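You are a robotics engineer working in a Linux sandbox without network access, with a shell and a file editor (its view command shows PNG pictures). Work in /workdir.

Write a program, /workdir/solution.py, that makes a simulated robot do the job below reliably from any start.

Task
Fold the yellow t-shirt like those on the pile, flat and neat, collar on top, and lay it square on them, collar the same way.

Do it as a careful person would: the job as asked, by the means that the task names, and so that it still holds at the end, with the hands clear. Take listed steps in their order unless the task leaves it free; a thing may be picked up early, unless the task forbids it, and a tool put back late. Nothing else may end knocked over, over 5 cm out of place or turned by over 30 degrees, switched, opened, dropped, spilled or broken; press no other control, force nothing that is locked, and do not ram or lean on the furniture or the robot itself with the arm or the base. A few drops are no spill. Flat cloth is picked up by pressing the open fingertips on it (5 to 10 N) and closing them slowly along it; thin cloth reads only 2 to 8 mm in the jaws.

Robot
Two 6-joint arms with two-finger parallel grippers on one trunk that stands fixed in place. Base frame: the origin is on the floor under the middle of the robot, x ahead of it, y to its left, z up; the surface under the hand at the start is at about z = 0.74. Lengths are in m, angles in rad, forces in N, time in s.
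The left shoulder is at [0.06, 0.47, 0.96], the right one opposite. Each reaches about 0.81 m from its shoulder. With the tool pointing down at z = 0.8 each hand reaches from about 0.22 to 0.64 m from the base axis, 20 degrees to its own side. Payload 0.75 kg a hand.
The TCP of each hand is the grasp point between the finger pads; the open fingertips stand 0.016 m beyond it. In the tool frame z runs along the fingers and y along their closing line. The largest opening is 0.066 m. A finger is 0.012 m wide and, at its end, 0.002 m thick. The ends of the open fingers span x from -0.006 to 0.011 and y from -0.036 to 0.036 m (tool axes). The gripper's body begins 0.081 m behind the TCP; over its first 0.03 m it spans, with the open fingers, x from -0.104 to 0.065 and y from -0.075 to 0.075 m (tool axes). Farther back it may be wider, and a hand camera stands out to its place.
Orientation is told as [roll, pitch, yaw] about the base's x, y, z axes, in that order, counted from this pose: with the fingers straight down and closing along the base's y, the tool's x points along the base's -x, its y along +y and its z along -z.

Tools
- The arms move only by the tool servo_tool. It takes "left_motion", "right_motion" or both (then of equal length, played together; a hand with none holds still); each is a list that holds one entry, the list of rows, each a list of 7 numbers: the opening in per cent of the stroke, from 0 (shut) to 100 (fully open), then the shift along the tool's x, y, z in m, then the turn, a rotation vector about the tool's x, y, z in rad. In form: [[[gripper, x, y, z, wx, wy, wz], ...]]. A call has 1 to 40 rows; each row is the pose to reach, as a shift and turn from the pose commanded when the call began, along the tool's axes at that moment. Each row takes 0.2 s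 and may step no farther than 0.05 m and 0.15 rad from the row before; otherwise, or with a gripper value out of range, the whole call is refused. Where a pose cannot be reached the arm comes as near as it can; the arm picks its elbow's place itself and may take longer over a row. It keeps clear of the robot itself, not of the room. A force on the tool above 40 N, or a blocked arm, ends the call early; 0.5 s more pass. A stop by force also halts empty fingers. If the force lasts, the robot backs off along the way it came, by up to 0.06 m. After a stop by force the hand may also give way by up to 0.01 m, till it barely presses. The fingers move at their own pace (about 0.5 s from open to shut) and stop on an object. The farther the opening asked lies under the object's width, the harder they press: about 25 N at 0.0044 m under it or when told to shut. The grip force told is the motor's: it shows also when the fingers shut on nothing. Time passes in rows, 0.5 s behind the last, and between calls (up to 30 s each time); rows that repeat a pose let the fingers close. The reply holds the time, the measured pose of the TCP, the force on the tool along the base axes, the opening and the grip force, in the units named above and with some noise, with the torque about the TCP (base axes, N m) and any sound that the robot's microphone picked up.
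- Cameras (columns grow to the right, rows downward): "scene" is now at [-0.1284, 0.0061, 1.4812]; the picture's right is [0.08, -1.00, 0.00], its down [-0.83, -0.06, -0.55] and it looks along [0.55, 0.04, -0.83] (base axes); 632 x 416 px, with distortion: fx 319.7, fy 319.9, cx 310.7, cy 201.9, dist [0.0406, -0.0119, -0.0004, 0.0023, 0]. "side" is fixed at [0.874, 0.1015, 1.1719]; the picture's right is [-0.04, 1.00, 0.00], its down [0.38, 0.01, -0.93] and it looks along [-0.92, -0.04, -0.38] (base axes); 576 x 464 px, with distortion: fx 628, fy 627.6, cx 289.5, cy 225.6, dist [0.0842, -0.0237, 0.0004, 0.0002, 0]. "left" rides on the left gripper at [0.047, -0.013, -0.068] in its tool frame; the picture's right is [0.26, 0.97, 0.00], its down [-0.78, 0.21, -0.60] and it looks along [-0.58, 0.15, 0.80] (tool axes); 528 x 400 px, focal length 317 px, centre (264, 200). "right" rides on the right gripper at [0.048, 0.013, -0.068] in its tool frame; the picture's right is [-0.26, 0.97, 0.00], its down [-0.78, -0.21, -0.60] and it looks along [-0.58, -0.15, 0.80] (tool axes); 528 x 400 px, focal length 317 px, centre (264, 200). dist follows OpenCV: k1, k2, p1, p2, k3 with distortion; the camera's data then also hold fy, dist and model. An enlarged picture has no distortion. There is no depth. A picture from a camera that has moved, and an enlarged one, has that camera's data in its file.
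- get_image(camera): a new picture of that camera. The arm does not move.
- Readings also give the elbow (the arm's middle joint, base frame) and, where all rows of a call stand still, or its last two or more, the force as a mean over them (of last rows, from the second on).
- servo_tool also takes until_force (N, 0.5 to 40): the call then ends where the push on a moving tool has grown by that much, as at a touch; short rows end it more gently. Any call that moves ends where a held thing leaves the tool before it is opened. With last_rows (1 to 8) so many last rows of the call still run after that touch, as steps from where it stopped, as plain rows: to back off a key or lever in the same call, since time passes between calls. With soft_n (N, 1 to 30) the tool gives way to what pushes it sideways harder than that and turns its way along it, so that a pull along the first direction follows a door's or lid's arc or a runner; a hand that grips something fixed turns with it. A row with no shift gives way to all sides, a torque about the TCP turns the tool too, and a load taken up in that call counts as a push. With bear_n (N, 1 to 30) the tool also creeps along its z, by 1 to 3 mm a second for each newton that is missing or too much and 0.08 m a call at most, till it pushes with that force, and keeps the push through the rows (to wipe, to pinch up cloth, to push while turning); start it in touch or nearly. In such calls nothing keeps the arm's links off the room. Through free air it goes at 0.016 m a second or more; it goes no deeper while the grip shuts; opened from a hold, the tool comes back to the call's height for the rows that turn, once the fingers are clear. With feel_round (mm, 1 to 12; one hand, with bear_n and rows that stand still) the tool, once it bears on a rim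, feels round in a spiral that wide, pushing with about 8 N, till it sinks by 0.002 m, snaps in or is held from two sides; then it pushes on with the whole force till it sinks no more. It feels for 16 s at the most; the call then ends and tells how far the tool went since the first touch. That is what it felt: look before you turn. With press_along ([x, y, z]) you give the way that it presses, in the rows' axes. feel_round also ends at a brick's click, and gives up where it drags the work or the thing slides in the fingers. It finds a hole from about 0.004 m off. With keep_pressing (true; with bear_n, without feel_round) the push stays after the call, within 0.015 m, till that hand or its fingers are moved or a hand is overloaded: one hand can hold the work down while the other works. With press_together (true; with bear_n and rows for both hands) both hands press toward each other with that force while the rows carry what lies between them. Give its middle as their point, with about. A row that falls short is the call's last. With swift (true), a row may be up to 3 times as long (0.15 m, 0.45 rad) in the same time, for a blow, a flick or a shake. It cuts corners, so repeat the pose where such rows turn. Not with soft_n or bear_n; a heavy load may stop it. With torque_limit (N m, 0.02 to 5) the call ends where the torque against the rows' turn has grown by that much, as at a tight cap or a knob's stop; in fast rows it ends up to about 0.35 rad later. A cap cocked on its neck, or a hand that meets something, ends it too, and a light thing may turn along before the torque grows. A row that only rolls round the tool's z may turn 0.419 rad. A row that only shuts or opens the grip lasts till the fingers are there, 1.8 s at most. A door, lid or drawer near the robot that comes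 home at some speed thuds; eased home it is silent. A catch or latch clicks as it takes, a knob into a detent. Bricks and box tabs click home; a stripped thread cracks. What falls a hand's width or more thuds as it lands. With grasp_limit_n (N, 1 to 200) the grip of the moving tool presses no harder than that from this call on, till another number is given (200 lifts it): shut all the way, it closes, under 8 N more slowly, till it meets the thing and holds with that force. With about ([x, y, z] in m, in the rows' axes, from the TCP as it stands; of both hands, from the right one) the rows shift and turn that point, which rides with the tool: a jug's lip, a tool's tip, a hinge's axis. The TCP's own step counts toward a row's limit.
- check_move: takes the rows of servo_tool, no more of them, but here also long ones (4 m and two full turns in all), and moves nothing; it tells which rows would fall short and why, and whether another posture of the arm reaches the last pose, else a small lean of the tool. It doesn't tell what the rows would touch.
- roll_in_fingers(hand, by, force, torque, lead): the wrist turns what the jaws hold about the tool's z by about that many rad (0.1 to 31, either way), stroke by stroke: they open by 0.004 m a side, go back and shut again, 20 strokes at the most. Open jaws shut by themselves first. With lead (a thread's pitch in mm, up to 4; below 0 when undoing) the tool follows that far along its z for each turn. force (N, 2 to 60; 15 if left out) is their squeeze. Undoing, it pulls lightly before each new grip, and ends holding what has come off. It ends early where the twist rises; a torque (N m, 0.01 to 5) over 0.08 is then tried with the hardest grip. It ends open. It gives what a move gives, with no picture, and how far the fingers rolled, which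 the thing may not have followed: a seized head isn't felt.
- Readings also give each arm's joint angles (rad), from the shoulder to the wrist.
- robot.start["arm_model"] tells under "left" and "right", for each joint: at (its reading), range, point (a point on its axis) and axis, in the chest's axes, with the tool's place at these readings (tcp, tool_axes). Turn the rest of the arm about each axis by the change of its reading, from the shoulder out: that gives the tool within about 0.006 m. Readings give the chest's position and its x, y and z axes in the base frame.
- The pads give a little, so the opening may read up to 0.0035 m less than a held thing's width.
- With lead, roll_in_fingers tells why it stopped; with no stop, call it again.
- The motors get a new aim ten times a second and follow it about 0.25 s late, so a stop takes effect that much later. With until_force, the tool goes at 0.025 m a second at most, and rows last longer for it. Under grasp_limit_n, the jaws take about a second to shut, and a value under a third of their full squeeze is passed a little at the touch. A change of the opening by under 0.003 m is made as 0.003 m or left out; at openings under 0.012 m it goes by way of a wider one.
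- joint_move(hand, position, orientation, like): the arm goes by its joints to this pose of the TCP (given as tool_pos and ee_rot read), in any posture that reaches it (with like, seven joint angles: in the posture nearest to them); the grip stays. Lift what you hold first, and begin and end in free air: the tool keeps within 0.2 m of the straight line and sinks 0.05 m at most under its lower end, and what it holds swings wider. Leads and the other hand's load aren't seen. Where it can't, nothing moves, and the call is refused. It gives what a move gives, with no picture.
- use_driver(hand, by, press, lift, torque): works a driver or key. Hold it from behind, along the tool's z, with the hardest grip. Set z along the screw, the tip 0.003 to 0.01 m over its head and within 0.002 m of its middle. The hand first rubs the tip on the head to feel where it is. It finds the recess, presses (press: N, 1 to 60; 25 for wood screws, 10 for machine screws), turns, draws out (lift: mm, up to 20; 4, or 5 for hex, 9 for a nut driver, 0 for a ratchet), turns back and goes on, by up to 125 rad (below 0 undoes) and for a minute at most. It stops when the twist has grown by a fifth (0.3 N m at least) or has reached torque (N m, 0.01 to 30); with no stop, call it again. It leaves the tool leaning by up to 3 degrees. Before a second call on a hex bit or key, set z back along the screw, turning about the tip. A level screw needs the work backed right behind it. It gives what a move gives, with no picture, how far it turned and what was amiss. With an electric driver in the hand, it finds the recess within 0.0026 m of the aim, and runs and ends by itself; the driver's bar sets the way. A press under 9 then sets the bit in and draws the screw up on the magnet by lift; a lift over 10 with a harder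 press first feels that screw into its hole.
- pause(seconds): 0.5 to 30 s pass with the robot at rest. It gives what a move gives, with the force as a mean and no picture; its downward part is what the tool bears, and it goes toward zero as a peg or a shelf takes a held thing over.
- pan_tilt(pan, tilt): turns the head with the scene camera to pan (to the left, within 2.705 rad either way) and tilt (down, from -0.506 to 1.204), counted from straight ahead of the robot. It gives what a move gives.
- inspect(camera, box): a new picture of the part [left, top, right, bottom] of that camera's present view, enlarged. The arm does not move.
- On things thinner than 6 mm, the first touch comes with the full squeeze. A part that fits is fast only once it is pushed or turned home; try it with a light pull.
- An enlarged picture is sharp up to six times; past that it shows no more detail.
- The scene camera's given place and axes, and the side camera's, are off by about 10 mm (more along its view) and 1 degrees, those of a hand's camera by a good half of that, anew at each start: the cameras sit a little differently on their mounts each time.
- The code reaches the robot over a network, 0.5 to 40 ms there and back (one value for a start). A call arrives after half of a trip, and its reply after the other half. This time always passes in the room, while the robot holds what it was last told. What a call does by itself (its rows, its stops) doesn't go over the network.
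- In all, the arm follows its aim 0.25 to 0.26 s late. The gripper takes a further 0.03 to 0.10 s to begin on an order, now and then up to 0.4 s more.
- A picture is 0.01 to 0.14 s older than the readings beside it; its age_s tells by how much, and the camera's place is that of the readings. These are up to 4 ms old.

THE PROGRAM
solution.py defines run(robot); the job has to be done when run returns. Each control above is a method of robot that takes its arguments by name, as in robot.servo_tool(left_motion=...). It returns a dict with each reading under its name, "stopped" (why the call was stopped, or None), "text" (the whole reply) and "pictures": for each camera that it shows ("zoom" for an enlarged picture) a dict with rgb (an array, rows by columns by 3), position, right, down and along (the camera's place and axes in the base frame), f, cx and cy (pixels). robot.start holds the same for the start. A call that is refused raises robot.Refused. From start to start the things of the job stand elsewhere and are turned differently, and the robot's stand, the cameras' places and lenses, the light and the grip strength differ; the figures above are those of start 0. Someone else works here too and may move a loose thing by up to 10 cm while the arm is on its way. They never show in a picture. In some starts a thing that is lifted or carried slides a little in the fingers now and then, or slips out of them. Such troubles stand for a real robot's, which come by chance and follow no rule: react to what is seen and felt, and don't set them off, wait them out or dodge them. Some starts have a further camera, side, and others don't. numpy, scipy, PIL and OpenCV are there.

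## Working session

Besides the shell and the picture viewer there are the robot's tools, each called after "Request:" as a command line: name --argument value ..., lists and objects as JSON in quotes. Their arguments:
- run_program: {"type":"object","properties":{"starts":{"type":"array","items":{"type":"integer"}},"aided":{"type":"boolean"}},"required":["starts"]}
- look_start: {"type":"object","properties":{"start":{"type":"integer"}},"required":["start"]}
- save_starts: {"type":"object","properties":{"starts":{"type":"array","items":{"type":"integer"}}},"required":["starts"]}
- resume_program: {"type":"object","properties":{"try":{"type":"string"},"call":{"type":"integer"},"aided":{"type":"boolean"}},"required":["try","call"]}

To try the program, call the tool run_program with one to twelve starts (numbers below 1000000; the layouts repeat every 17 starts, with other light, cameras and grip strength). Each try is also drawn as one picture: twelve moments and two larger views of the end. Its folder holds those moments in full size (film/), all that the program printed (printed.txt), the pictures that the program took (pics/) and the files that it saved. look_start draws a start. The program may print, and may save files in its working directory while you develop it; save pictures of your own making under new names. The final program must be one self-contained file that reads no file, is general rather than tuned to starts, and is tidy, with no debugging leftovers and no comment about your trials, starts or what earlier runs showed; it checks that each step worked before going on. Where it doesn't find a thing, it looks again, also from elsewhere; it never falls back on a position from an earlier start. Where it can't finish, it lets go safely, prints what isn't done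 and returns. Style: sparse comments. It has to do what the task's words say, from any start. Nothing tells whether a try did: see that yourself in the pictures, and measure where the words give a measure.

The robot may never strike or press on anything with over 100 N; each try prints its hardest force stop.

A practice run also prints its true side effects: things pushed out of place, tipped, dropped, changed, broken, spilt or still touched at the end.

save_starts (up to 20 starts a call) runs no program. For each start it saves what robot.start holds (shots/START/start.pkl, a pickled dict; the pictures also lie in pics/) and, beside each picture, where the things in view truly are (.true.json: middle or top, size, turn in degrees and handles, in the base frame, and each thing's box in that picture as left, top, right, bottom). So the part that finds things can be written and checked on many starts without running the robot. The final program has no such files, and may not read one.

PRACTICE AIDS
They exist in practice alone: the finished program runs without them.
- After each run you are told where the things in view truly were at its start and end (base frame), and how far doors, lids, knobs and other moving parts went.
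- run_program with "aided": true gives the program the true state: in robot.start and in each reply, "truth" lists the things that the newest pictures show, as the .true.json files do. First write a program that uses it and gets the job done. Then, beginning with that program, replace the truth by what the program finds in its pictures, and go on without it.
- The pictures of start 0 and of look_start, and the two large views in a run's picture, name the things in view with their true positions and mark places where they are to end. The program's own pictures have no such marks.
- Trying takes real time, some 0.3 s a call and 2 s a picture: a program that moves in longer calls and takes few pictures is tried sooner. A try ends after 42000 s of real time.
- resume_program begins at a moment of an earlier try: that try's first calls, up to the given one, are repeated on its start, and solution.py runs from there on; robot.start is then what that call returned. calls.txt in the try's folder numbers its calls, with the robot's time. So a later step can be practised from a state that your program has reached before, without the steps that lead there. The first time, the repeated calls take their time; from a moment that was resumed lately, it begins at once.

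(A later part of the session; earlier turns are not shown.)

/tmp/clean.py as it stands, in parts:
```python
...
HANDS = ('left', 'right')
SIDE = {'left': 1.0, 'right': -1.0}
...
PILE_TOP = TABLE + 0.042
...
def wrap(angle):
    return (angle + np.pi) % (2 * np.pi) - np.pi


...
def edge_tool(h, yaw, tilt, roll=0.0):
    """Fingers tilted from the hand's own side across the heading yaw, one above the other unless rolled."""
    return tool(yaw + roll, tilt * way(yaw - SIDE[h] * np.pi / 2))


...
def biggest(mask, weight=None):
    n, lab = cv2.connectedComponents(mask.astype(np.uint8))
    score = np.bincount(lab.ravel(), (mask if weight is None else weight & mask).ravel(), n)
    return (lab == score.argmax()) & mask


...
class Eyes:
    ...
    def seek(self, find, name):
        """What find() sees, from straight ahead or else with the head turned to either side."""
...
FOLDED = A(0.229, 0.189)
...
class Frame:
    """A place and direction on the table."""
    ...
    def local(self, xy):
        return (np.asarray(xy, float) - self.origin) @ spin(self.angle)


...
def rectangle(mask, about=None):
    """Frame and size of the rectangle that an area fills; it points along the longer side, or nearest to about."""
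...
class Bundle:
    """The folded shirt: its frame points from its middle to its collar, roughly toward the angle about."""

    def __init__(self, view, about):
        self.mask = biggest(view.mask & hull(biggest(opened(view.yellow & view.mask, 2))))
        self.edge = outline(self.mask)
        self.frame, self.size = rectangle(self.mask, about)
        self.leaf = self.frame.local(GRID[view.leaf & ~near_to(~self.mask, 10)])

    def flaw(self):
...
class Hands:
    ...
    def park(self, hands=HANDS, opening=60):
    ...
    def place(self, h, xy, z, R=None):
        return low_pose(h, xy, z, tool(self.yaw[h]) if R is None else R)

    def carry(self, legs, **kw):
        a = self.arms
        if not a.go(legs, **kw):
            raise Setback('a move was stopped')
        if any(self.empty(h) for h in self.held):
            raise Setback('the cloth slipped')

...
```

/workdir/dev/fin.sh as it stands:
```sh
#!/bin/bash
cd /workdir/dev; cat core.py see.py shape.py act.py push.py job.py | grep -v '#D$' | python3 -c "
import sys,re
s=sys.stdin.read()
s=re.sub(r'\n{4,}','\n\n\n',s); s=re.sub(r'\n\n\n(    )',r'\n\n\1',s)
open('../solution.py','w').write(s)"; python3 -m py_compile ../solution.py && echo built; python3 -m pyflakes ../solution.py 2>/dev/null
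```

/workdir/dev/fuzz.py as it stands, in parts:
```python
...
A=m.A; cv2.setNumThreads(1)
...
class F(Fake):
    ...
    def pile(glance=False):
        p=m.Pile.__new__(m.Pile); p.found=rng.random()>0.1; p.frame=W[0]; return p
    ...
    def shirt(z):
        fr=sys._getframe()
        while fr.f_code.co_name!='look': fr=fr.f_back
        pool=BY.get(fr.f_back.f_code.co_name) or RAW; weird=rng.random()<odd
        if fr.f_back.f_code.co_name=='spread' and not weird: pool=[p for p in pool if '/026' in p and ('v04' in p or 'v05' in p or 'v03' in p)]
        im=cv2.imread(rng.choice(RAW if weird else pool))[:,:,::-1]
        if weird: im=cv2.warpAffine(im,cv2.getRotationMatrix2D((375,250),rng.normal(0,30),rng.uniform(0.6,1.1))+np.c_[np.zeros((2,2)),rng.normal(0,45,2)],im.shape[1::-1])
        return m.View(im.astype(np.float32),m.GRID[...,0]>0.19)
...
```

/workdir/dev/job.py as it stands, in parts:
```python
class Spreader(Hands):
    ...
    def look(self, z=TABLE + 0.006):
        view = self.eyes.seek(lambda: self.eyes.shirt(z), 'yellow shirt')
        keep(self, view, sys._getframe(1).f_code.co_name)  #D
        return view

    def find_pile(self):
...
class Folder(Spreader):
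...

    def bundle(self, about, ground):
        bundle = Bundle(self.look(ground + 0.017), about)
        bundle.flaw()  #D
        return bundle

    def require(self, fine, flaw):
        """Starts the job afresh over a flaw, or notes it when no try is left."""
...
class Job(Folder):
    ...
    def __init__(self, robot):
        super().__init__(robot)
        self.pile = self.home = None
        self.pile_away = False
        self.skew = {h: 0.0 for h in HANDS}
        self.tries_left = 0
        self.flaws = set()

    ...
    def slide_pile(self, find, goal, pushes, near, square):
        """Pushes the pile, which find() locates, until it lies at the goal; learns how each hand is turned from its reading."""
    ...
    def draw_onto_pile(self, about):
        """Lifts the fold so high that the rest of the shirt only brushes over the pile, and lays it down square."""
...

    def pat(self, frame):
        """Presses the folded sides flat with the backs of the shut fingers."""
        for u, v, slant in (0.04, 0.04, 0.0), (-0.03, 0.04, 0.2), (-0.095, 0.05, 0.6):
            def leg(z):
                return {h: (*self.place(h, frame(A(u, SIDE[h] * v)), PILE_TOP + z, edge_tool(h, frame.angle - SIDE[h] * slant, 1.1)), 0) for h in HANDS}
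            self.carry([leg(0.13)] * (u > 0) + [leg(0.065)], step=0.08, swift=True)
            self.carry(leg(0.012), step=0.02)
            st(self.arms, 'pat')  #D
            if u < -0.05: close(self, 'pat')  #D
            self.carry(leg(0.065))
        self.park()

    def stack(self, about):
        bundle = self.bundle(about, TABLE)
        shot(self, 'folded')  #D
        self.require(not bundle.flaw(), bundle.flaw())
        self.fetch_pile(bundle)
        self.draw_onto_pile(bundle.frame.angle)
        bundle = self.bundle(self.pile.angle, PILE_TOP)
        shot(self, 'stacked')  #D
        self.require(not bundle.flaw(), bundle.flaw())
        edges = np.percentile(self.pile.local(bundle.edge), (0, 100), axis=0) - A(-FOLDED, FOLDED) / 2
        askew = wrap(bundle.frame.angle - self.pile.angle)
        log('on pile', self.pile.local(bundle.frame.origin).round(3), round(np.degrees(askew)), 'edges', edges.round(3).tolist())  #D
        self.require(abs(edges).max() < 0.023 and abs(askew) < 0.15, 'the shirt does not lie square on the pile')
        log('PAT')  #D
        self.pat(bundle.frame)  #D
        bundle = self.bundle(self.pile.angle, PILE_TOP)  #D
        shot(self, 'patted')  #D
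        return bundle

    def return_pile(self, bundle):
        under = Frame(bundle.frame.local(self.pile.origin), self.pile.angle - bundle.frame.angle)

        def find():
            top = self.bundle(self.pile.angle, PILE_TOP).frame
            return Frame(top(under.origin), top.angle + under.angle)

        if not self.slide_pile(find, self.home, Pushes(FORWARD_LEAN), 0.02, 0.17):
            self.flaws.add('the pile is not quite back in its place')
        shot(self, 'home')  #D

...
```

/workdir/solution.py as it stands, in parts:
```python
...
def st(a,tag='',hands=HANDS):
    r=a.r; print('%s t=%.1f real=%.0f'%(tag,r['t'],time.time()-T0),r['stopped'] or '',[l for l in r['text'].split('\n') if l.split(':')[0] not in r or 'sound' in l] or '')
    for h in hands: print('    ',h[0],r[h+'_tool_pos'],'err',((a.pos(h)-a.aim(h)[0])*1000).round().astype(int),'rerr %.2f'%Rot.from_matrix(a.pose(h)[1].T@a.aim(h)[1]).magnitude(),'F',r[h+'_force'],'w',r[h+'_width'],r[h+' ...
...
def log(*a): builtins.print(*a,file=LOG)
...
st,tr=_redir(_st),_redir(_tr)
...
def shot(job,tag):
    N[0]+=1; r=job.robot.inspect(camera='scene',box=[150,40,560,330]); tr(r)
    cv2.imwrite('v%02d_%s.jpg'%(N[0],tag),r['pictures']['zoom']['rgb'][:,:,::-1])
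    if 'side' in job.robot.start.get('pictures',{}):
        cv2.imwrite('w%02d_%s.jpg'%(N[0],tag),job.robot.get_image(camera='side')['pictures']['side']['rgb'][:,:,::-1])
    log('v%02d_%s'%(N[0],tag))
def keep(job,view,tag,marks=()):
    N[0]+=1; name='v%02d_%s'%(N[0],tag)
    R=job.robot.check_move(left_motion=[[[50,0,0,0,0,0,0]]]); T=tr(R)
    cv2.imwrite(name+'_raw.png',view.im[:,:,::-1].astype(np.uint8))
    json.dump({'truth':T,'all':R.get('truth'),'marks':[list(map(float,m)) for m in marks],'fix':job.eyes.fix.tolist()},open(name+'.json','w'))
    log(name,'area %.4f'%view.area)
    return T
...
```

```bash
cd /workdir/dev; for f in core see shape act push job; do cp $f.py ${f}_030.py; done; python3 - <<'E'
s=open('job.py').read()
old=s[s.index("        self.draw_onto_pile(bundle.frame.angle)\n"):s.index("        if not self.slide_pile(find, self.home")]
new='''        self.draw_onto_pile(bundle.frame.angle)
        self.pat(self.pile)
        bundle = self.bundle(self.pile.angle, PILE_TOP)
        shot(self, 'stacked')  #D
        self.require(not bundle.flaw(), bundle.flaw())
        edges = np.percentile(self.pile.local(bundle.edge), (0, 100), axis=0) - A(-FOLDED, FOLDED) / 2
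        askew = wrap(bundle.frame.angle - self.pile.angle)
        log('on pile', self.pile.local(bundle.frame.origin).round(3), round(np.degrees(askew)), 'edges', edges.round(3).tolist())  #D
        self.require(abs(edges).max() < 0.023 and abs(askew) < 0.15, 'the shirt does not lie square on the pile')
        return bundle

    def return_pile(self, bundle):
        under = Frame(bundle.frame.local(self.pile.origin), self.pile.angle - bundle.frame.angle)

        def find():
            top = self.eyes.seek(lambda: self.bundle(self.pile.angle, PILE_TOP, bundle.size), 'folded shirt').frame
            return Frame(top(under.origin), top.angle + under.angle)

'''
s=s.replace(old,new)
s=s.replace('''    def bundle(self, about, ground):
        bundle = Bundle(self.look(ground + 0.017), about)''','''    def bundle(self, about, ground, size=FOLDED):
        bundle = Bundle(self.look(ground + 0.017), about, size)''')
open('job.py','w').write(s)
s=open('shape.py').read()
s=s.replace("    def __init__(self, view, about):\n        self.mask = biggest(view.mask","    def __init__(self, view, about, size=FOLDED):\n        self.mask = biggest(view.mask")
s=s.replace("        self.frame, self.size = rectangle(self.mask, about)\n","        self.frame, self.size = rectangle(self.mask, about)\n        self.found = (abs(self.size - size) < 0.045).all()\n")
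open('shape.py','w').write(s)
E
./fin.sh; cp ../solution.py /tmp/clean.py; grep -n "def bundle" -A6 ../solution.py; cat dry.py | head -60; cat fuzz.py
```

```text
built
1250:    def bundle(self, about, ground, size=FOLDED):
1251-        bundle = Bundle(self.look(ground + 0.017), about, size)
1252-        return bundle
1253-
1254-    def require(self, fine, flaw):
1255-        """Starts the job afresh over a flaw, or notes it when no try is left."""
1256-        if not fine:
"""Dry run of the whole job on drawn views: dry.py START[:mode]..."""
import sys,os,time; sys.path.insert(0,'/workdir/dev')
from fake import *
import cv2
os.makedirs('/tmp/fake',exist_ok=True); os.chdir('/tmp/fake')
sp=importlib.util.spec_from_file_location('sol','/workdir/solution.py'); m=importlib.util.module_from_spec(sp); sp.loader.exec_module(m)
A=m.A
DEV=hasattr(m,'keep')
if DEV:
    m.shot=m.keep=m.st=m.close=m.tr=lambda *a:None
    m.log=lambda *a: print('      ',*a) if a[0] in ('   push','hem end','FLAW','FAILED','on pile','tuck') else None
def draw(poly,ink=None):
    im=np.zeros((m.ROWS,m.COLS,3),np.uint8); im[:]=(80,110,150); cv2.fillPoly(im,[np.round(m.to_px(poly)).astype(np.int32)],(220,180,60))
    if ink is not None: cv2.fillPoly(im,[np.round(m.to_px(ink)).astype(np.int32)],(100,150,60))
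    return m.View(im.astype(np.float32),np.ones(im.shape[:2],bool))
def box(a,b,w=0.088): return A([a,w],[b,w],[b,-w],[a,-w])
class World:
    pass
def trial(k,mode):
    f=Fake(k); f.mod=m; m.VARIANT=0
    j=m.Job(f); j.calibrate=lambda:None; j.eyes.left_edge=0.6; W=World()
    T=([t for t in json.load(open(f'/workdir/shots/{k}/pics/000_scene.true.json'))['things'] if 'white' in t['name']]+[{'centre':[0.41,-0.449],'yaw':-60}])[0]
    W.pile=home=m.Frame(T['centre'][:2],np.radians(T['yaw']+90)); W.views=[]; W.on=False; W.tries=0
    def pile(glance=False):
        p=m.Pile.__new__(m.Pile); p.found=not W.on; p.frame=W.pile; return p
    j.eyes.pile=pile
    size=A(0.215,0.195)
    def bundle(fr): return draw(fr(m.BOX*size),fr(m.BOX*(0.03,0.02)))
    def shirt(z):
        if W.on: return bundle(m.Frame(W.pile(A(0.05 if mode=='redo' and W.tries==1 else 0,0)),W.pile.angle))
        return W.views.pop(0) if len(W.views)>1 else W.views[0]
    j.eyes.shirt=shirt
    def hook(name,before=None,after=None):
        fn=getattr(j,name)
        def g(*a,**kw):
            print('--',name,round(f.r['t'],1))
            if before: before(*a)
            r=fn(*a,**kw)
            if after: after(*a)
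            return r
        setattr(j,name,g)
    def pre_spread():
        W.tries+=1; j.pile=W.pile; near,far=j.lane(); W.fr=m.Frame(far-0.405*m.unit(far-near),m.heading(near-far))
        heap=draw(A([0.3,0.0],[0.5,0.0],[0.5,0.2],[0.3,0.2])); long=draw(A([0.33,-0.02],[0.39,-0.04],[0.5,0.42],[0.42,0.44]))
        W.views=([heap,long] if mode else [])+[draw(m.Frame((0.11,0.05),np.pi)(m.SHAPE)),draw(W.fr(m.SHAPE))]; j.front_faces_me=lambda:False
    def pre_sides(fr):
        one=draw(fr(np.c_[m.SHAPE[:,0],m.SHAPE[:,1].clip(-0.088,0.2)])); strip=draw(fr(box(0,-0.415)))
        ear=draw(fr(A([0,0.088],[-0.33,0.088],[-0.415,0.15],[-0.415,-0.088],[0,-0.088])))
        W.views=[draw(fr(m.SHAPE)),one,one,strip]+([ear] if mode else [])+[strip]
    def pre_half(v,fr):
        W.views=[draw(fr(box(-0.05,-0.4))),bundle(m.Frame(fr(A(-0.335,0)),fr.angle+np.pi))]
    def post_push(h,tips,turns,leans):
        P=W.P; i=np.argmin(abs(P.tracks(m.as_complex(W.pile.origin),np.exp(1j*W.pile.angle))[2]-m.as_complex(tips)).sum(1))
        pl,fa=P.tracks(m.as_complex(W.pile.origin),np.exp(1j*W.pile.angle))[:2]
        W.pile=m.Frame(m.as_xy(pl[i,-1])+0.004*np.random.randn(2),np.angle(fa[i,-1])+0.03*np.random.randn())
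    def pre_slide(find,goal,pushes,*a): W.P=pushes
    def on(*a): W.on=True
    def pre_clear():
        pin=j.pinch
        def p2(*a,**k): pin(*a,**k); W.on=False; j.pinch=pin; W.views=[draw(A([0.45,0.25],[0.6,0.25],[0.6,0.45],[0.45,0.45]))]
"""Random views and hand outcomes: the program must never crash."""
import sys,os,traceback,io,contextlib,collections; sys.path.insert(0,'/workdir/dev')
from fake import *
import cv2,glob
os.makedirs('/tmp/fake',exist_ok=True); os.chdir('/tmp/fake')
sp=importlib.util.spec_from_file_location('sol','/tmp/clean.py'); m=importlib.util.module_from_spec(sp); sp.loader.exec_module(m)
A=m.A; cv2.setNumThreads(1)
RAW=sorted(glob.glob('/workdir/runs/02[346]_*/v*_raw.png')); BY=collections.defaultdict(list)
for f in RAW: BY[os.path.basename(f)[4:-8]].append(f)
class F(Fake):
    def servo_tool(s,**kw):
        json.dumps(kw,allow_nan=False); r=s.r=dict(s.r); k=3 if kw.get('swift') else 1; n=0; stop=s.rng.random()<s.p
        for h in m.HANDS:
            if h+'_motion' in kw:
                rows=np.array(kw[h+'_motion'][0]); assert 1<=len(rows)<=40 and (rows[:,0]>=0).all() and (rows[:,0]<=100).all(),rows
                assert n in (0,len(rows)); n=len(rows)
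                z=np.vstack([np.zeros(7),rows]); assert np.linalg.norm(np.diff(z[:,1:4],axis=0),axis=1).max()<=0.05*k
                Q=Rot.from_rotvec(z[:,4:]); assert (Q[:-1].inv()*Q[1:]).magnitude().max()<=0.15*k
                q=rows[n//2 if stop else -1]; R=Rot.from_euler('xyz',r[h+'_ee_rot']).as_matrix()@DOWN
                r[h+'_tool_pos']=(r[h+'_tool_pos']+R@q[1:4]).round(4).tolist(); r[h+'_ee_rot']=Rot.from_matrix(R@Rot.from_rotvec(q[4:]).as_matrix()@DOWN).as_euler('xyz').tolist()
                r[h+'_width']=max(0.005*(s.rng.random()>2*s.p),q[0]*0.00066)
        for h in m.HANDS: r[h+'_force']=[0,0,10]
        r['stopped']='x' if stop else None; r['t']+=0.2*n+0.5
        return r
def one(i):
    rng=np.random.default_rng(i); f=F(9); f.mod=m; f.rng=rng; f.p=rng.choice([0,0.01,0.03]); odd=rng.choice([0.1,0.3,0.6])
    j=m.Job(f); j.calibrate=lambda:None; j.eyes.left_edge=0.6
    W=[m.Frame((rng.uniform(0.38,0.52),rng.uniform(-0.5,-0.25)),rng.uniform(-0.6,0.6))]
    def pile(glance=False):
        p=m.Pile.__new__(m.Pile); p.found=rng.random()>0.1; p.frame=W[0]; return p
    j.eyes.pile=pile; push=j.push
    def pushed(h,tips,turns,lean):
        r=push(h,tips,turns,lean); a=W[0].angle+turns[-1]-turns[0]; c=W[0].origin-tips[1]
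        W[0]=m.Frame(tips[-1]+m.spin(a-W[0].angle)@c+rng.normal(0,0.006,2),a); return r
    j.push=pushed
    def shirt(z):
        fr=sys._getframe()
        while fr.f_code.co_name!='look': fr=fr.f_back
        pool=BY.get(fr.f_back.f_code.co_name) or RAW; weird=rng.random()<odd
        if fr.f_back.f_code.co_name=='spread' and not weird: pool=[p for p in pool if '/026' in p and ('v04' in p or 'v05' in p or 'v03' in p)]
        im=cv2.imread(rng.choice(RAW if weird else pool))[:,:,::-1]
        if weird: im=cv2.warpAffine(im,cv2.getRotationMatrix2D((375,250),rng.normal(0,30),rng.uniform(0.6,1.1))+np.c_[np.zeros((2,2)),rng.normal(0,45,2)],im.shape[1::-1])
        return m.View(im.astype(np.float32),m.GRID[...,0]>0.19)
    j.eyes.shirt=shirt; J=m.Job; m.Job=lambda r:j; out=io.StringIO()
    try:
        with contextlib.redirect_stdout(out): m.run(f)
        return out.getvalue().strip().split('\n')[-1]
    except Exception: return 'CRASH %d '%i+traceback.format_exc()[-700:]
    finally: m.Job=J
if __name__=='__main__':
    from multiprocessing import Pool
    for r in Pool(2).imap_unordered(one,range(int(sys.argv[1]),int(sys.argv[2]))): print(r,flush=True)
```

```bash
cd /workdir/dev; python3 - <<'E'
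s=open('job.py').read()
s=s.replace('''        bundle = Bundle(self.look(ground + 0.017), about, size)
        bundle.flaw()  #D
        return bundle
''','''        bundle = Bundle(self.look(ground + 0.017), about, size); bundle.flaw(); return bundle  #D
        return Bundle(self.look(ground + 0.017), about, size)
''')
s=s.replace('''        view = self.eyes.seek(lambda: self.eyes.shirt(z), 'yellow shirt')
        keep(self, view, sys._getframe(1).f_code.co_name)  #D
        return view
''','''        view = self.eyes.seek(lambda: self.eyes.shirt(z), 'yellow shirt'); keep(self, view, sys._getframe(1).f_code.co_name); return view  #D
        return self.eyes.seek(lambda: self.eyes.shirt(z), 'yellow shirt')
''')
old=s[s.index("    def pat(self, frame):"):s.index("    def stack(self, about):")]
new='''    def pat(self):
        """Presses the shirt on the pile flat with the backs of the shut fingers."""
        def leg(u, v, slant, z):
            return {h: (*self.place(h, self.pile(A(u, SIDE[h] * v)), PILE_TOP + z, edge_tool(h, self.pile.angle - SIDE[h] * slant, 1.1)), 0)
                    for h in HANDS}

        spots = (0.04, 0.04, 0.0), (-0.03, 0.04, 0.2), (-0.095, 0.05, 0.6)
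        with suppress(Setback):
            for spot in spots:
                self.carry([leg(*spot, 0.13)] * (spot == spots[0]) + [leg(*spot, 0.065)], step=0.08, swift=True)
                self.carry(leg(*spot, 0.012), step=0.02)
                st(self.arms, 'pat')  #D
                self.carry(leg(*spot, 0.065))
        self.park()

'''
s=s.replace(old,new).replace("self.pat(self.pile)","self.pat()")
open('job.py','w').write(s)
E
./fin.sh; cp ../solution.py /tmp/clean.py; wc ../solution.py; awk 'length>150' ../solution.py | wc -l; grep -n "#" ../solution.py; time python3 dry.py 9 0:redo 2>&1 | tail -40; (timeout 500 python3 fuzz.py 200 216 > /tmp/fuzz.txt 2>&1 &)
```

```text
built
 1453  8979 69829 ../solution.py
3
526:# Half the outline of the shirt lying flat: along it from the back of the neck, and across it.
-- push 107.5
-- push 120.3
Done: the folded shirt lies on the pile.
   end t 132 off [0.007 0.005] 5
===== 0:redo
-- spread 1.5
-- fold_sides 42.9
-- fold_half 85.2
-- slide_pile 100.3
-- push 100.3
-- push 112.0
-- draw_onto_pile 129.0
Setback: the shirt does not lie square on the pile
-- clear_up 156.4
-- slide_pile 168.0
-- push 168.0
JOINT left [0.279 0.033 0.764] [-1.02  0.79 -0.96 -1.29  0.22  1.62] 0.26
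JOINT left [0.282 0.004 0.764] [-1.06  0.74 -0.9  -1.    0.2   1.24] 0.38
JOINT left [ 0.288 -0.024  0.764] [-1.1   0.69 -0.84 -0.63  0.2   0.8 ] 0.45
JOINT left [ 0.294 -0.052  0.764] [-1.12  0.63 -0.77 -0.31  0.24  0.41] 0.39
-- push 182.2
-- push 191.4
-- spread 205.6
-- fold_sides 247.7
-- fold_half 290.0
-- slide_pile 305.1
-- push 305.1
-- push 317.5
-- push 330.1
-- draw_onto_pile 342.2
-- return_pile 367.8
-- slide_pile 367.8
-- push 367.8
JOINT left [0.283 0.117 0.893] [-0.84  1.26 -0.69 -0.74  0.53  1.25] 0.65
JOINT left [0.293 0.005 0.763] [-1.03  0.73 -0.89 -0.99  0.24  1.29] 0.3
JOINT left [ 0.299 -0.023  0.763] [-1.06  0.68 -0.83 -0.72  0.24  0.95] 0.33
-- push 381.8
-- push 398.3
Done: the folded shirt lies on the pile.
   end t 410 off [ 0.001 -0.007] -6
real	0m17.729s
user	0m15.766s
sys	0m1.239s
```

Request:
run_program --starts '[204,205,207,208,209,210,211,212,215,217,219,220]'

```text
start 204: the program ran to its end; ended at 248 s after 239 calls; force stops 0; side effects: none; picture: runs/031_start204/film.png
truly, at the start (base frame, m): yellow t-shirt middle [0.356, 0.144, 0.768], its own corners (two of the hem, then the upper outer ends) [[0.292, 0.159, 0.742], [0.325, 0.073, 0.742], [0.356, 0.047, 0.741], [0.309, 0.224, 0.741]], the middle of its top edge [0.456, 0.127, 0.742], 20% lying open
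truly, at the end (base frame, m): yellow t-shirt middle [0.498, -0.39, 0.794], its own corners (two of the hem, then the upper outer ends) [[0.569, -0.403, 0.793], [0.585, -0.444, 0.791], [0.497, -0.369, 0.795], [0.524, -0.345, 0.798]], the middle of its top edge [0.607, -0.414, 0.785], 28% lying open; folded white t-shirt middle [0.505, -0.397, 0.771], turned -98.0 degrees; folded green t-shirt middle [0.505, -0.405, 0.75], turned -99.0 degrees
Done: the folded shirt lies on the pile.

start 205: the program ran to its end; ended at 277 s after 282 calls; force stops 0; side effects: none; picture: runs/031_start205/film.png
truly, at the start (base frame, m): yellow t-shirt middle [0.31, 0.059, 0.768], its own corners (two of the hem, then the upper outer ends) [[0.25, 0.085, 0.742], [0.266, -0.005, 0.742], [0.292, -0.036, 0.741], [0.278, 0.146, 0.741]], the middle of its top edge [0.406, 0.024, 0.742], 20% lying open
truly, at the end (base frame, m): yellow t-shirt middle [0.389, -0.464, 0.796], its own corners (two of the hem, then the upper outer ends) [[0.447, -0.434, 0.792], [0.472, -0.434, 0.793], [0.369, -0.457, 0.794], [0.414, -0.449, 0.79]], the middle of its top edge [0.488, -0.42, 0.794], 26% lying open; folded white t-shirt middle [0.393, -0.453, 0.771], turned -61.0 degrees; folded green t-shirt middle [0.394, -0.459, 0.75], turned -62.0 degrees
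Done: the folded shirt lies on the pile.

start 207: the program ran to its end; ended at 233 s after 226 calls; force stops 0; side effects: none; picture: runs/031_start207/film.png
truly, at the start (base frame, m): yellow t-shirt middle [0.407, 0.063, 0.768], its own corners (two of the hem, then the upper outer ends) [[0.342, 0.072, 0.742], [0.383, -0.01, 0.742], [0.417, -0.033, 0.741], [0.351, 0.139, 0.741]], the middle of its top edge [0.508, 0.058, 0.742], 20% lying open; folded white t-shirt middle [0.476, -0.321, 0.771], turned -75.0 degrees; folded green t-shirt middle [0.474, -0.312, 0.75], turned -78.0 degrees
truly, at the end (base frame, m): yellow t-shirt middle [0.46, -0.325, 0.795], its own corners (two of the hem, then the upper outer ends) [[0.557, -0.299, 0.794], [0.538, -0.375, 0.792], [0.443, -0.326, 0.794], [0.466, -0.352, 0.806]], the middle of its top edge [0.567, -0.304, 0.793], 28% lying open; folded white t-shirt middle [0.467, -0.324, 0.771], turned -81.0 degrees; folded green t-shirt middle [0.481, -0.316, 0.75], turned -82.0 degrees
Done: the folded shirt lies on the pile.

start 208: the program ran to its end; ended at 225 s after 213 calls; force stops 0; side effects: none; picture: runs/031_start208/film.png
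truly, at the start (base frame, m): yellow t-shirt middle [0.335, 0.037, 0.768], its own corners (two of the hem, then the upper outer ends) [[0.276, 0.066, 0.742], [0.288, -0.025, 0.742], [0.313, -0.057, 0.741], [0.307, 0.126, 0.741]], the middle of its top edge [0.429, -0.002, 0.742], 20% lying open; folded white t-shirt middle [0.412, -0.398, 0.771], turned -75.0 degrees; folded green t-shirt middle [0.411, -0.389, 0.75], turned -77.0 degrees
truly, at the end (base frame, m): yellow t-shirt middle [0.406, -0.413, 0.795], its own corners (two of the hem, then the upper outer ends) [[0.477, -0.409, 0.787], [0.497, -0.42, 0.795], [0.373, -0.402, 0.793], [0.397, -0.408, 0.787]], the middle of its top edge [0.506, -0.392, 0.789], 27% lying open; folded white t-shirt middle [0.411, -0.412, 0.771], turned -78.0 degrees; folded green t-shirt middle [0.413, -0.408, 0.75], turned -78.0 degrees
Done: the folded shirt lies on the pile.

start 209: the program ran to its end; ended at 1104 s after 776 calls; force stops 0; side effects: none; picture: runs/031_start209/film.png
truly, at the start (base frame, m): yellow t-shirt middle [0.369, -0.013, 0.768], its own corners (two of the hem, then the upper outer ends) [[0.304, -0.004, 0.742], [0.344, -0.087, 0.742], [0.378, -0.11, 0.741], [0.314, 0.062, 0.741]], the middle of its top edge [0.47, -0.02, 0.742], 21% lying open
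truly, at the end (base frame, m): yellow t-shirt middle [0.371, -0.489, 0.796], its own corners (two of the hem, then the upper outer ends) [[0.461, -0.461, 0.8], [0.443, -0.537, 0.796], [0.337, -0.489, 0.793], [0.376, -0.446, 0.791]], the middle of its top edge [0.476, -0.515, 0.793], 26% lying open; folded white t-shirt middle [0.386, -0.502, 0.771], turned -105.0 degrees; folded green t-shirt middle [0.385, -0.504, 0.75], turned -105.0 degrees
Setback: the shirt would not lie flat
Done: the folded shirt lies on the pile.

start 210: the program ran to its end; ended at 343 s after 298 calls; force stops 0; side effects: none; picture: runs/031_start210/film.png
truly, at the start (base frame, m): yellow t-shirt middle [0.37, 0.004, 0.768], its own corners (two of the hem, then the upper outer ends) [[0.32, 0.046, 0.742], [0.31, -0.045, 0.742], [0.326, -0.082, 0.741], [0.364, 0.097, 0.741]], the middle of its top edge [0.452, -0.056, 0.742], 21% lying open; folded white t-shirt middle [0.399, -0.386, 0.771], turned -114.0 degrees; folded green t-shirt middle [0.397, -0.377, 0.75], turned -116.0 degrees
truly, at the end (base frame, m): yellow t-shirt middle [0.397, -0.384, 0.795], its own corners (two of the hem, then the upper outer ends) [[0.49, -0.384, 0.794], [0.458, -0.445, 0.797], [0.378, -0.393, 0.786], [0.397, -0.413, 0.809]], the middle of its top edge [0.506, -0.416, 0.78], 28% lying open; folded white t-shirt middle [0.395, -0.385, 0.771], turned -112.0 degrees; folded green t-shirt middle [0.397, -0.383, 0.75], turned -112.0 degrees
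Done: the folded shirt lies on the pile.

start 211: the program ran to its end; ended at 269 s after 267 calls; force stops 0; side effects: none; picture: runs/031_start211/film.png
truly, at the start (base frame, m): yellow t-shirt middle [0.435, 0.064, 0.768], its own corners (two of the hem, then the upper outer ends) [[0.379, 0.098, 0.742], [0.384, 0.006, 0.742], [0.407, -0.028, 0.741], [0.413, 0.155, 0.741]], the middle of its top edge [0.527, 0.02, 0.742], 21% lying open
truly, at the end (base frame, m): yellow t-shirt middle [0.365, -0.472, 0.796], its own corners (two of the hem, then the upper outer ends) [[0.465, -0.503, 0.805], [0.431, -0.573, 0.799], [0.294, -0.483, 0.799], [0.397, -0.41, 0.802]], the middle of its top edge [0.447, -0.511, 0.814], 26% lying open; folded white t-shirt middle [0.382, -0.472, 0.771], turned -113.0 degrees; folded green t-shirt middle [0.381, -0.47, 0.75], turned -113.0 degrees
Done: the folded shirt lies on the pile.

start 212: the program ran to its end; ended at 243 s after 242 calls; force stops 0; side effects: none; picture: runs/031_start212/film.png
truly, at the start (base frame, m): yellow t-shirt middle [0.367, -0.008, 0.768], its own corners (two of the hem, then the upper outer ends) [[0.302, -0.014, 0.742], [0.361, -0.085, 0.742], [0.399, -0.099, 0.741], [0.296, 0.053, 0.741]], the middle of its top edge [0.468, 0.009, 0.742], 21% lying open
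truly, at the end (base frame, m): yellow t-shirt middle [0.494, -0.374, 0.795], its own corners (two of the hem, then the upper outer ends) [[0.566, -0.325, 0.797], [0.599, -0.39, 0.792], [0.459, -0.416, 0.787], [0.436, -0.343, 0.793]], the middle of its top edge [0.587, -0.333, 0.794], 29% lying open; folded white t-shirt middle [0.5, -0.367, 0.771], turned -78.0 degrees; folded green t-shirt middle [0.516, -0.359, 0.75], turned -78.0 degrees
Done: the folded shirt lies on the pile.

start 215: the program ran to its end; ended at 250 s after 245 calls; force stops 0; side effects: none; picture: runs/031_start215/film.png
truly, at the start (base frame, m): yellow t-shirt middle [0.479, 0.067, 0.768], its own corners (two of the hem, then the upper outer ends) [[0.414, 0.077, 0.742], [0.453, -0.006, 0.742], [0.486, -0.029, 0.741], [0.425, 0.144, 0.741]], the middle of its top edge [0.58, 0.058, 0.742], 20% lying open
truly, at the end (base frame, m): yellow t-shirt middle [0.466, -0.38, 0.795], its own corners (two of the hem, then the upper outer ends) [[0.57, -0.401, 0.793], [0.547, -0.458, 0.796], [0.45, -0.34, 0.793], [0.466, -0.397, 0.8]], the middle of its top edge [0.554, -0.427, 0.797], 27% lying open; folded white t-shirt middle [0.47, -0.383, 0.771], turned -110.0 degrees; folded green t-shirt middle [0.475, -0.385, 0.75], turned -110.0 degrees
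Done: the folded shirt lies on the pile.

start 217: the program ran to its end; ended at 262 s after 255 calls; force stops 0; side effects: none; picture: runs/031_start217/film.png
truly, at the start (base frame, m): yellow t-shirt middle [0.43, 0.149, 0.768], its own corners (two of the hem, then the upper outer ends) [[0.367, 0.166, 0.742], [0.397, 0.079, 0.742], [0.427, 0.052, 0.741], [0.385, 0.231, 0.741]], the middle of its top edge [0.53, 0.13, 0.742], 20% lying open
truly, at the end (base frame, m): yellow t-shirt middle [0.485, -0.366, 0.795], its own corners (two of the hem, then the upper outer ends) [[0.579, -0.366, 0.791], [0.531, -0.402, 0.789], [0.424, -0.412, 0.792], [0.496, -0.293, 0.804]], the middle of its top edge [0.596, -0.41, 0.783], 29% lying open; folded white t-shirt middle [0.497, -0.368, 0.771], turned -109.0 degrees; folded green t-shirt middle [0.504, -0.373, 0.75], turned -109.0 degrees
Done: the folded shirt lies on the pile.

start 219: the program ran to its end; ended at 232 s after 230 calls; force stops 0; side effects: none; picture: runs/031_start219/film.png
truly, at the start (base frame, m): yellow t-shirt middle [0.389, 0.152, 0.768], its own corners (two of the hem, then the upper outer ends) [[0.327, 0.173, 0.742], [0.352, 0.085, 0.742], [0.381, 0.056, 0.741], [0.349, 0.237, 0.741]], the middle of its top edge [0.488, 0.127, 0.742], 21% lying open; folded white t-shirt middle [0.449, -0.37, 0.771], turned -99.0 degrees; folded green t-shirt middle [0.448, -0.371, 0.75], turned -102.0 degrees
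truly, at the end (base frame, m): yellow t-shirt middle [0.437, -0.386, 0.795], its own corners (two of the hem, then the upper outer ends) [[0.557, -0.367, 0.806], [0.521, -0.413, 0.796], [0.372, -0.406, 0.799], [0.449, -0.324, 0.802]], the middle of its top edge [0.531, -0.389, 0.793], 29% lying open; folded white t-shirt middle [0.445, -0.38, 0.771], turned -97.0 degrees; folded green t-shirt middle [0.451, -0.388, 0.75], turned -98.0 degrees
Done: the folded shirt lies on the pile.

start 220: the program ran to its end; ended at 227 s after 228 calls; force stops 0; side effects: none; picture: runs/031_start220/film.png
truly, at the start (base frame, m): yellow t-shirt middle [0.478, 0.121, 0.768], its own corners (two of the hem, then the upper outer ends) [[0.421, 0.152, 0.742], [0.43, 0.061, 0.742], [0.454, 0.028, 0.741], [0.453, 0.211, 0.741]], the middle of its top edge [0.571, 0.079, 0.742], 20% lying open; folded white t-shirt middle [0.46, -0.297, 0.771], turned -101.0 degrees; folded green t-shirt middle [0.459, -0.297, 0.75], turned -103.0 degrees
truly, at the end (base frame, m): yellow t-shirt middle [0.45, -0.294, 0.795], its own corners (two of the hem, then the upper outer ends) [[0.554, -0.275, 0.796], [0.526, -0.319, 0.8], [0.45, -0.362, 0.803], [0.422, -0.284, 0.787]], the middle of its top edge [0.555, -0.313, 0.79], 27% lying open; folded white t-shirt middle [0.463, -0.29, 0.771], turned -97.0 degrees; folded green t-shirt middle [0.472, -0.295, 0.75], turned -97.0 degrees
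Done: the folded shirt lies on the pile.
```

```bash
cd /workdir/runs; cp ../solution.py ../dev/clean_031.py; ls 031_start204 031_start204/film; ls 031_start204/pics | tail -5; python3 -c "
from PIL import Image; import glob
for f in sorted(glob.glob('031_start204/film/*')): print(f, Image.open(f).size)"
```

```text
031_start204:
calls.txt
film
film.png
pics
printed.txt
solution.py

031_start204/film:
00_0s.png
01_22s.png
02_34s.png
03_69s.png
04_99s.png
05_125s.png
06_143s.png
07_168s.png
08_205s.png
09_222s.png
10_236s.png
11_248s.png
250_scene.png
261_scene.json
261_scene.png
262_zoom.json
262_zoom.png
031_start204/film/00_0s.png (640, 400)
031_start204/film/01_22s.png (640, 400)
031_start204/film/02_34s.png (640, 400)
031_start204/film/03_69s.png (640, 400)
031_start204/film/04_99s.png (640, 400)
031_start204/film/05_125s.png (640, 400)
031_start204/film/06_143s.png (640, 400)
031_start204/film/07_168s.png (640, 400)
031_start204/film/08_205s.png (640, 400)
031_start204/film/09_222s.png (640, 400)
031_start204/film/10_236s.png (640, 400)
031_start204/film/11_248s.png (640, 400)
```

View /workdir/runs/031_start211/film.png

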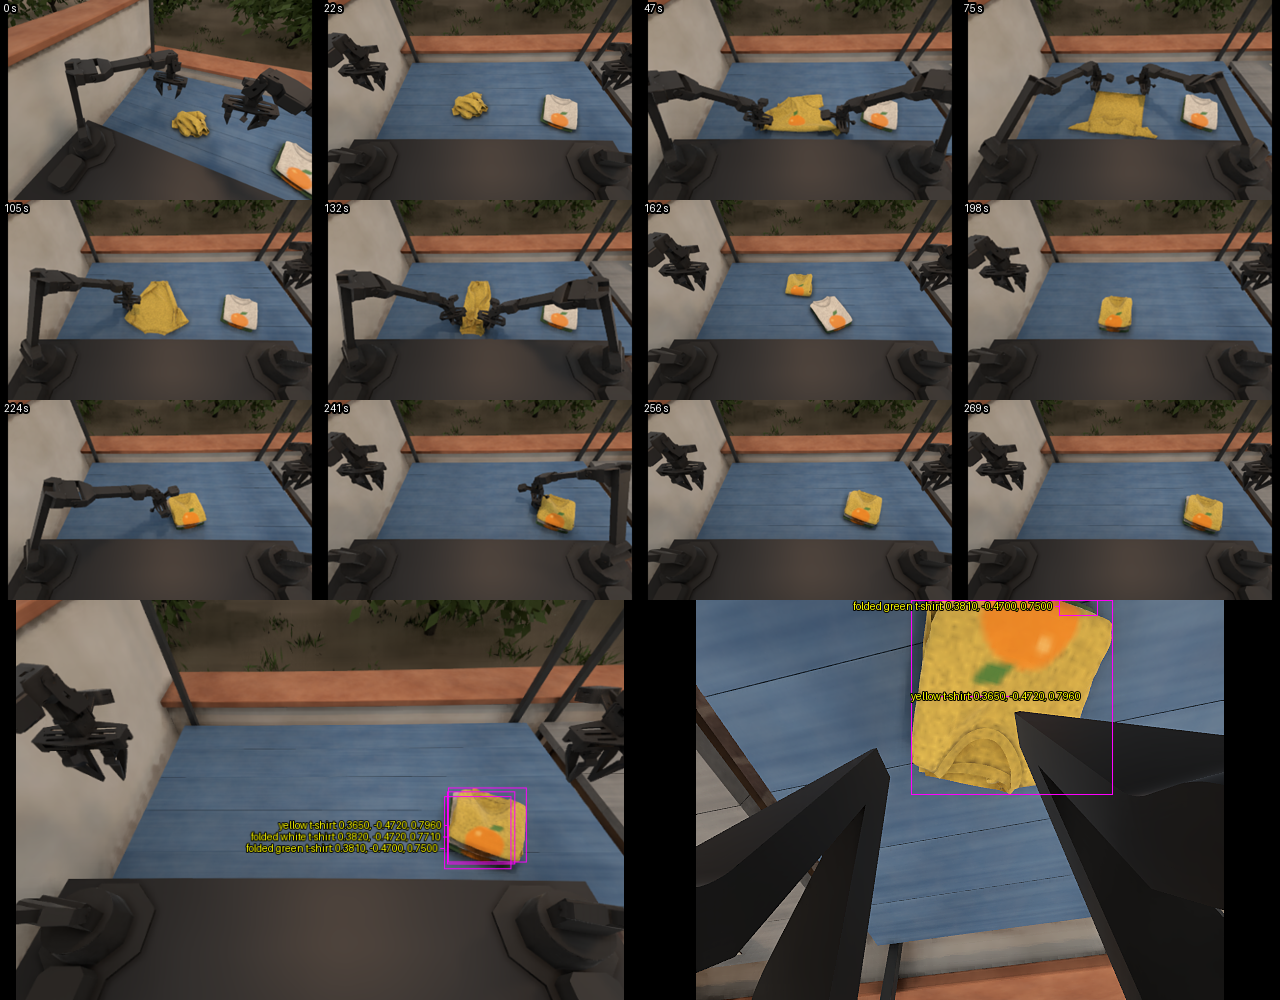

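```bash
cd /workdir/runs; head -c 1500 031_start204/calls.txt; echo; ls 031_start204/pics | head -40 | tr '\n' ' '; echo; cat 031_start204/pics/262_zoom.json; echo; cat ../dev/op.py; cat ../dev/big.py
```

```text
1 1.6 s servo_tool
2 2.7 s pan_tilt
3 2.8 s get_image
4 3.9 s servo_tool
5 4.7 s servo_tool
6 4.7 s inspect
7 4.9 s inspect
8 6.3 s servo_tool
9 7.0 s servo_tool
10 7.1 s inspect
11 7.2 s inspect
12 8.8 s servo_tool
13 9.6 s servo_tool
14 9.6 s inspect
15 9.8 s inspect
16 11.2 s servo_tool
17 12.0 s servo_tool
18 12.0 s inspect
19 12.2 s inspect
20 14.0 s servo_tool
21 14.8 s servo_tool
22 14.8 s inspect
23 15.0 s inspect
24 16.4 s servo_tool
25 17.1 s servo_tool
26 17.1 s inspect
27 17.3 s inspect
28 18.7 s servo_tool
29 19.4 s servo_tool
30 19.5 s inspect
31 19.6 s inspect
32 21.8 s servo_tool
33 21.8 s get_image
34 22.0 s get_image
35 22.2 s inspect
36 22.4 s get_image
37 22.6 s inspect
38 24.6 s servo_tool
39 26.3 s servo_tool
40 28.4 s servo_tool
41 34.0 s servo_tool
42 34.1 s get_image
43 34.3 s inspect
44 36.8 s servo_tool
45 38.6 s servo_tool
46 41.2 s servo_tool
47 43.0 s servo_tool
48 43.9 s servo_tool
49 44.6 s servo_tool
50 47.6 s servo_tool
51 49.2 s servo_tool
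52 51.2 s servo_tool
53 51.2 s get_image
54 51.4 s inspect
55 54.1 s servo_tool
56 55.8 s servo_tool
57 58.0 s servo_tool
58 59.9 s servo_tool
59 60.8 s servo_tool
60 61.6 s servo_tool
61 64.8 s servo_tool
62 66.4 s servo_tool
63 68.6 s servo_tool
64 68.6 s get_image
65 68.8 s inspect
66 71.5 s servo_tool
67 72.6 s servo_tool
68 74.9 s servo_tool
69 76.8 s servo_tool
70 76.9 s inspect
71 81.6 s servo_tool
72 86.6 s servo_tool
73 86.7 s get_image
74 86.8 s inspect
75 89.2 s servo_tool
76 90.0 s servo_tool
7
000_left.json 000_left.png 000_right.json 000_right.png 000_scene.json 000_scene.png 000_side.json 000_side.png 003_scene.json 003_scene.png 006_zoom.json 006_zoom.png 007_zoom.json 007_zoom.png 010_zoom.json 010_zoom.png 011_zoom.json 011_zoom.png 015_zoom.json 015_zoom.png 016_zoom.json 016_zoom.png 019_zoom.json 019_zoom.png 020_zoom.json 020_zoom.png 024_zoom.json 024_zoom.png 025_zoom.json 025_zoom.png 028_zoom.json 028_zoom.png 029_zoom.json 029_zoom.png 033_zoom.json 033_zoom.png 034_zoom.json 034_zoom.png 036_scene.json 036_scene.png 
{"position": [-0.12, -0.0, 1.491], "right": [-0.0002, -1.0, 0.0], "down": [-0.7631, 0.0002, -0.6463], "along": [0.6463, -0.0001, -0.7631], "f": 1295.1, "cx": -217.3, "cy": 259.6, "age_s": 0.04}
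"""op.py RUN w starts: bundle before the tow and on the pile (pile outline drawn), and at the end."""
from big import *
log=lambda *a:None
exec(open('shape.py').read())
run,w=sys.argv[1],int(sys.argv[2]); cols=[]
for k in sys.argv[3:]:
    d=f'/workdir/runs/{run}_start{k}'; L=open(d+'/log.txt').read().split('\n')
    for i in [i for i,l in enumerate(L) if l.startswith('on pile')]:
        v=[l.split()[0] for l in L[:i] if re.match(r'v\d+_bundle',l)]; last=[l.split()[0] for l in L if re.match(r'v\d+_bundle',l)][-1]
        x,y,a=map(float,re.sub(r'[\[\]]',' ',[l for l in L[:i] if l.startswith('pile at')][-1]).split()[2:5])
        F=Frame((x,y),np.radians(a)); col=[]
        for n,f in enumerate((v[-2],v[-1],last)):
            im=cv2.imread(f'{d}/{f}_raw.png'); T=json.load(open(f'{d}/{f}.json'))
            m=biggest(opened(colours(im[:,:,::-1].astype(np.float32))[1],2)); q=np.argwhere(m); c=(q.min(0)+q.max(0))/2; r=80
            o=cv2.resize(cv2.getRectSubPix(im,(2*r,2*r),(c[1],c[0])),(w,w),interpolation=cv2.INTER_CUBIC)
            P=lambda xy:np.round((to_px(xy)-c[::-1]+r)*w/2/r).astype(np.int32)
            if n==1: cv2.polylines(o,[P(F(BOX*FOLDED))],True,(0,0,255),1)
            if n:
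                for t in T['all'] or []:
                    if 'white' in t['name']: cv2.polylines(o,[P(Frame(t['centre'][:2],np.radians(t['yaw']+90))(BOX*FOLDED))],True,(255,0,0),1)
            cv2.putText(o,f'{k} {f}',(2,14),0,.5,(255,255,255),1); col.append(o)
        cols.append(np.vstack(col))
sheet(cols,min(len(cols),6),'s.png')
"""big.py RUN regex cols w starts...: crops around the cloth."""
from util import *
import re
exec(open('/workdir/dev/see.py').read())
def tile(f,w,span=0.54):
    if f.endswith('.jpg'):
        im=cv2.imread(f); m=opened(colours(im[:,:,::-1].astype(np.float32))[1],2); m=biggest(m); q=np.argwhere(m)
        c=(q.min(0)+q.max(0))//2 if len(q) else (200,300); r=int(max(75,np.ptp(q,axis=0).max()*0.7)) if len(q) else 200
        im=cv2.getRectSubPix(im,(2*r,2*r),(float(c[1]),float(c[0])))
    else:
        im=cv2.imread(f); J=json.load(open(f[:-8]+'.json')); T=J['truth']
        m=biggest(opened(colours(im[:,:,::-1].astype(np.float32))[1],2)); q=np.argwhere(m); c=(q.min(0)+q.max(0))//2; r=int(max(80,np.ptp(q,axis=0).max()*0.56))
        for gx in np.arange(0.2,0.9,0.05):
            for gy in np.arange(-0.7,0.7,0.05): im[tuple(np.round(to_px((gx,gy))).astype(int)[::-1])]=255
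        if T:
            for p,k in zip(T['own_corners']+[T['neck']],[(255,0,0),(255,0,0),(0,0,255),(0,0,255),(255,0,255)]): cv2.circle(im,tuple(np.round(to_px(p[:2])).astype(int)),1,k,-1)
        for p in J['marks']: cv2.drawMarker(im,tuple(to_px(p[:2]).astype(int)),(255,255,255),1,6,1)
        im=cv2.getRectSubPix(im,(2*r,2*r),(float(c[1]),float(c[0])))
    o=cv2.resize(im,(w,w),interpolation=cv2.INTER_CUBIC)
    cv2.putText(o,re.search(r'(\d+)_start(\d+)',f).expand(r'\1/\2 ')+os.path.basename(f).replace('_raw','')[1:-4],(2,14),0,.5,(255,255,255),1)
    return o
if __name__=='__main__':
    run,pat,cols,w=sys.argv[1],sys.argv[2],int(sys.argv[3]),int(sys.argv[4]); ims=[]
    for k in sys.argv[5:] or sorted({int(d.split('start')[1]) for d in glob.glob(f'/workdir/runs/{run}_start*')}):
        fs=sorted(glob.glob(f'/workdir/runs/{run}_start{k}/v*_raw.png')+glob.glob(f'/workdir/runs/{run}_start{k}/[vw]*.jpg'),key=lambda f:os.path.basename(f)[1:])
        ims+=[tile(f,w) for f in fs if re.search(pat,os.path.basename(f))]
    sheet(ims,cols,'/workdir/dev/s.png')
```

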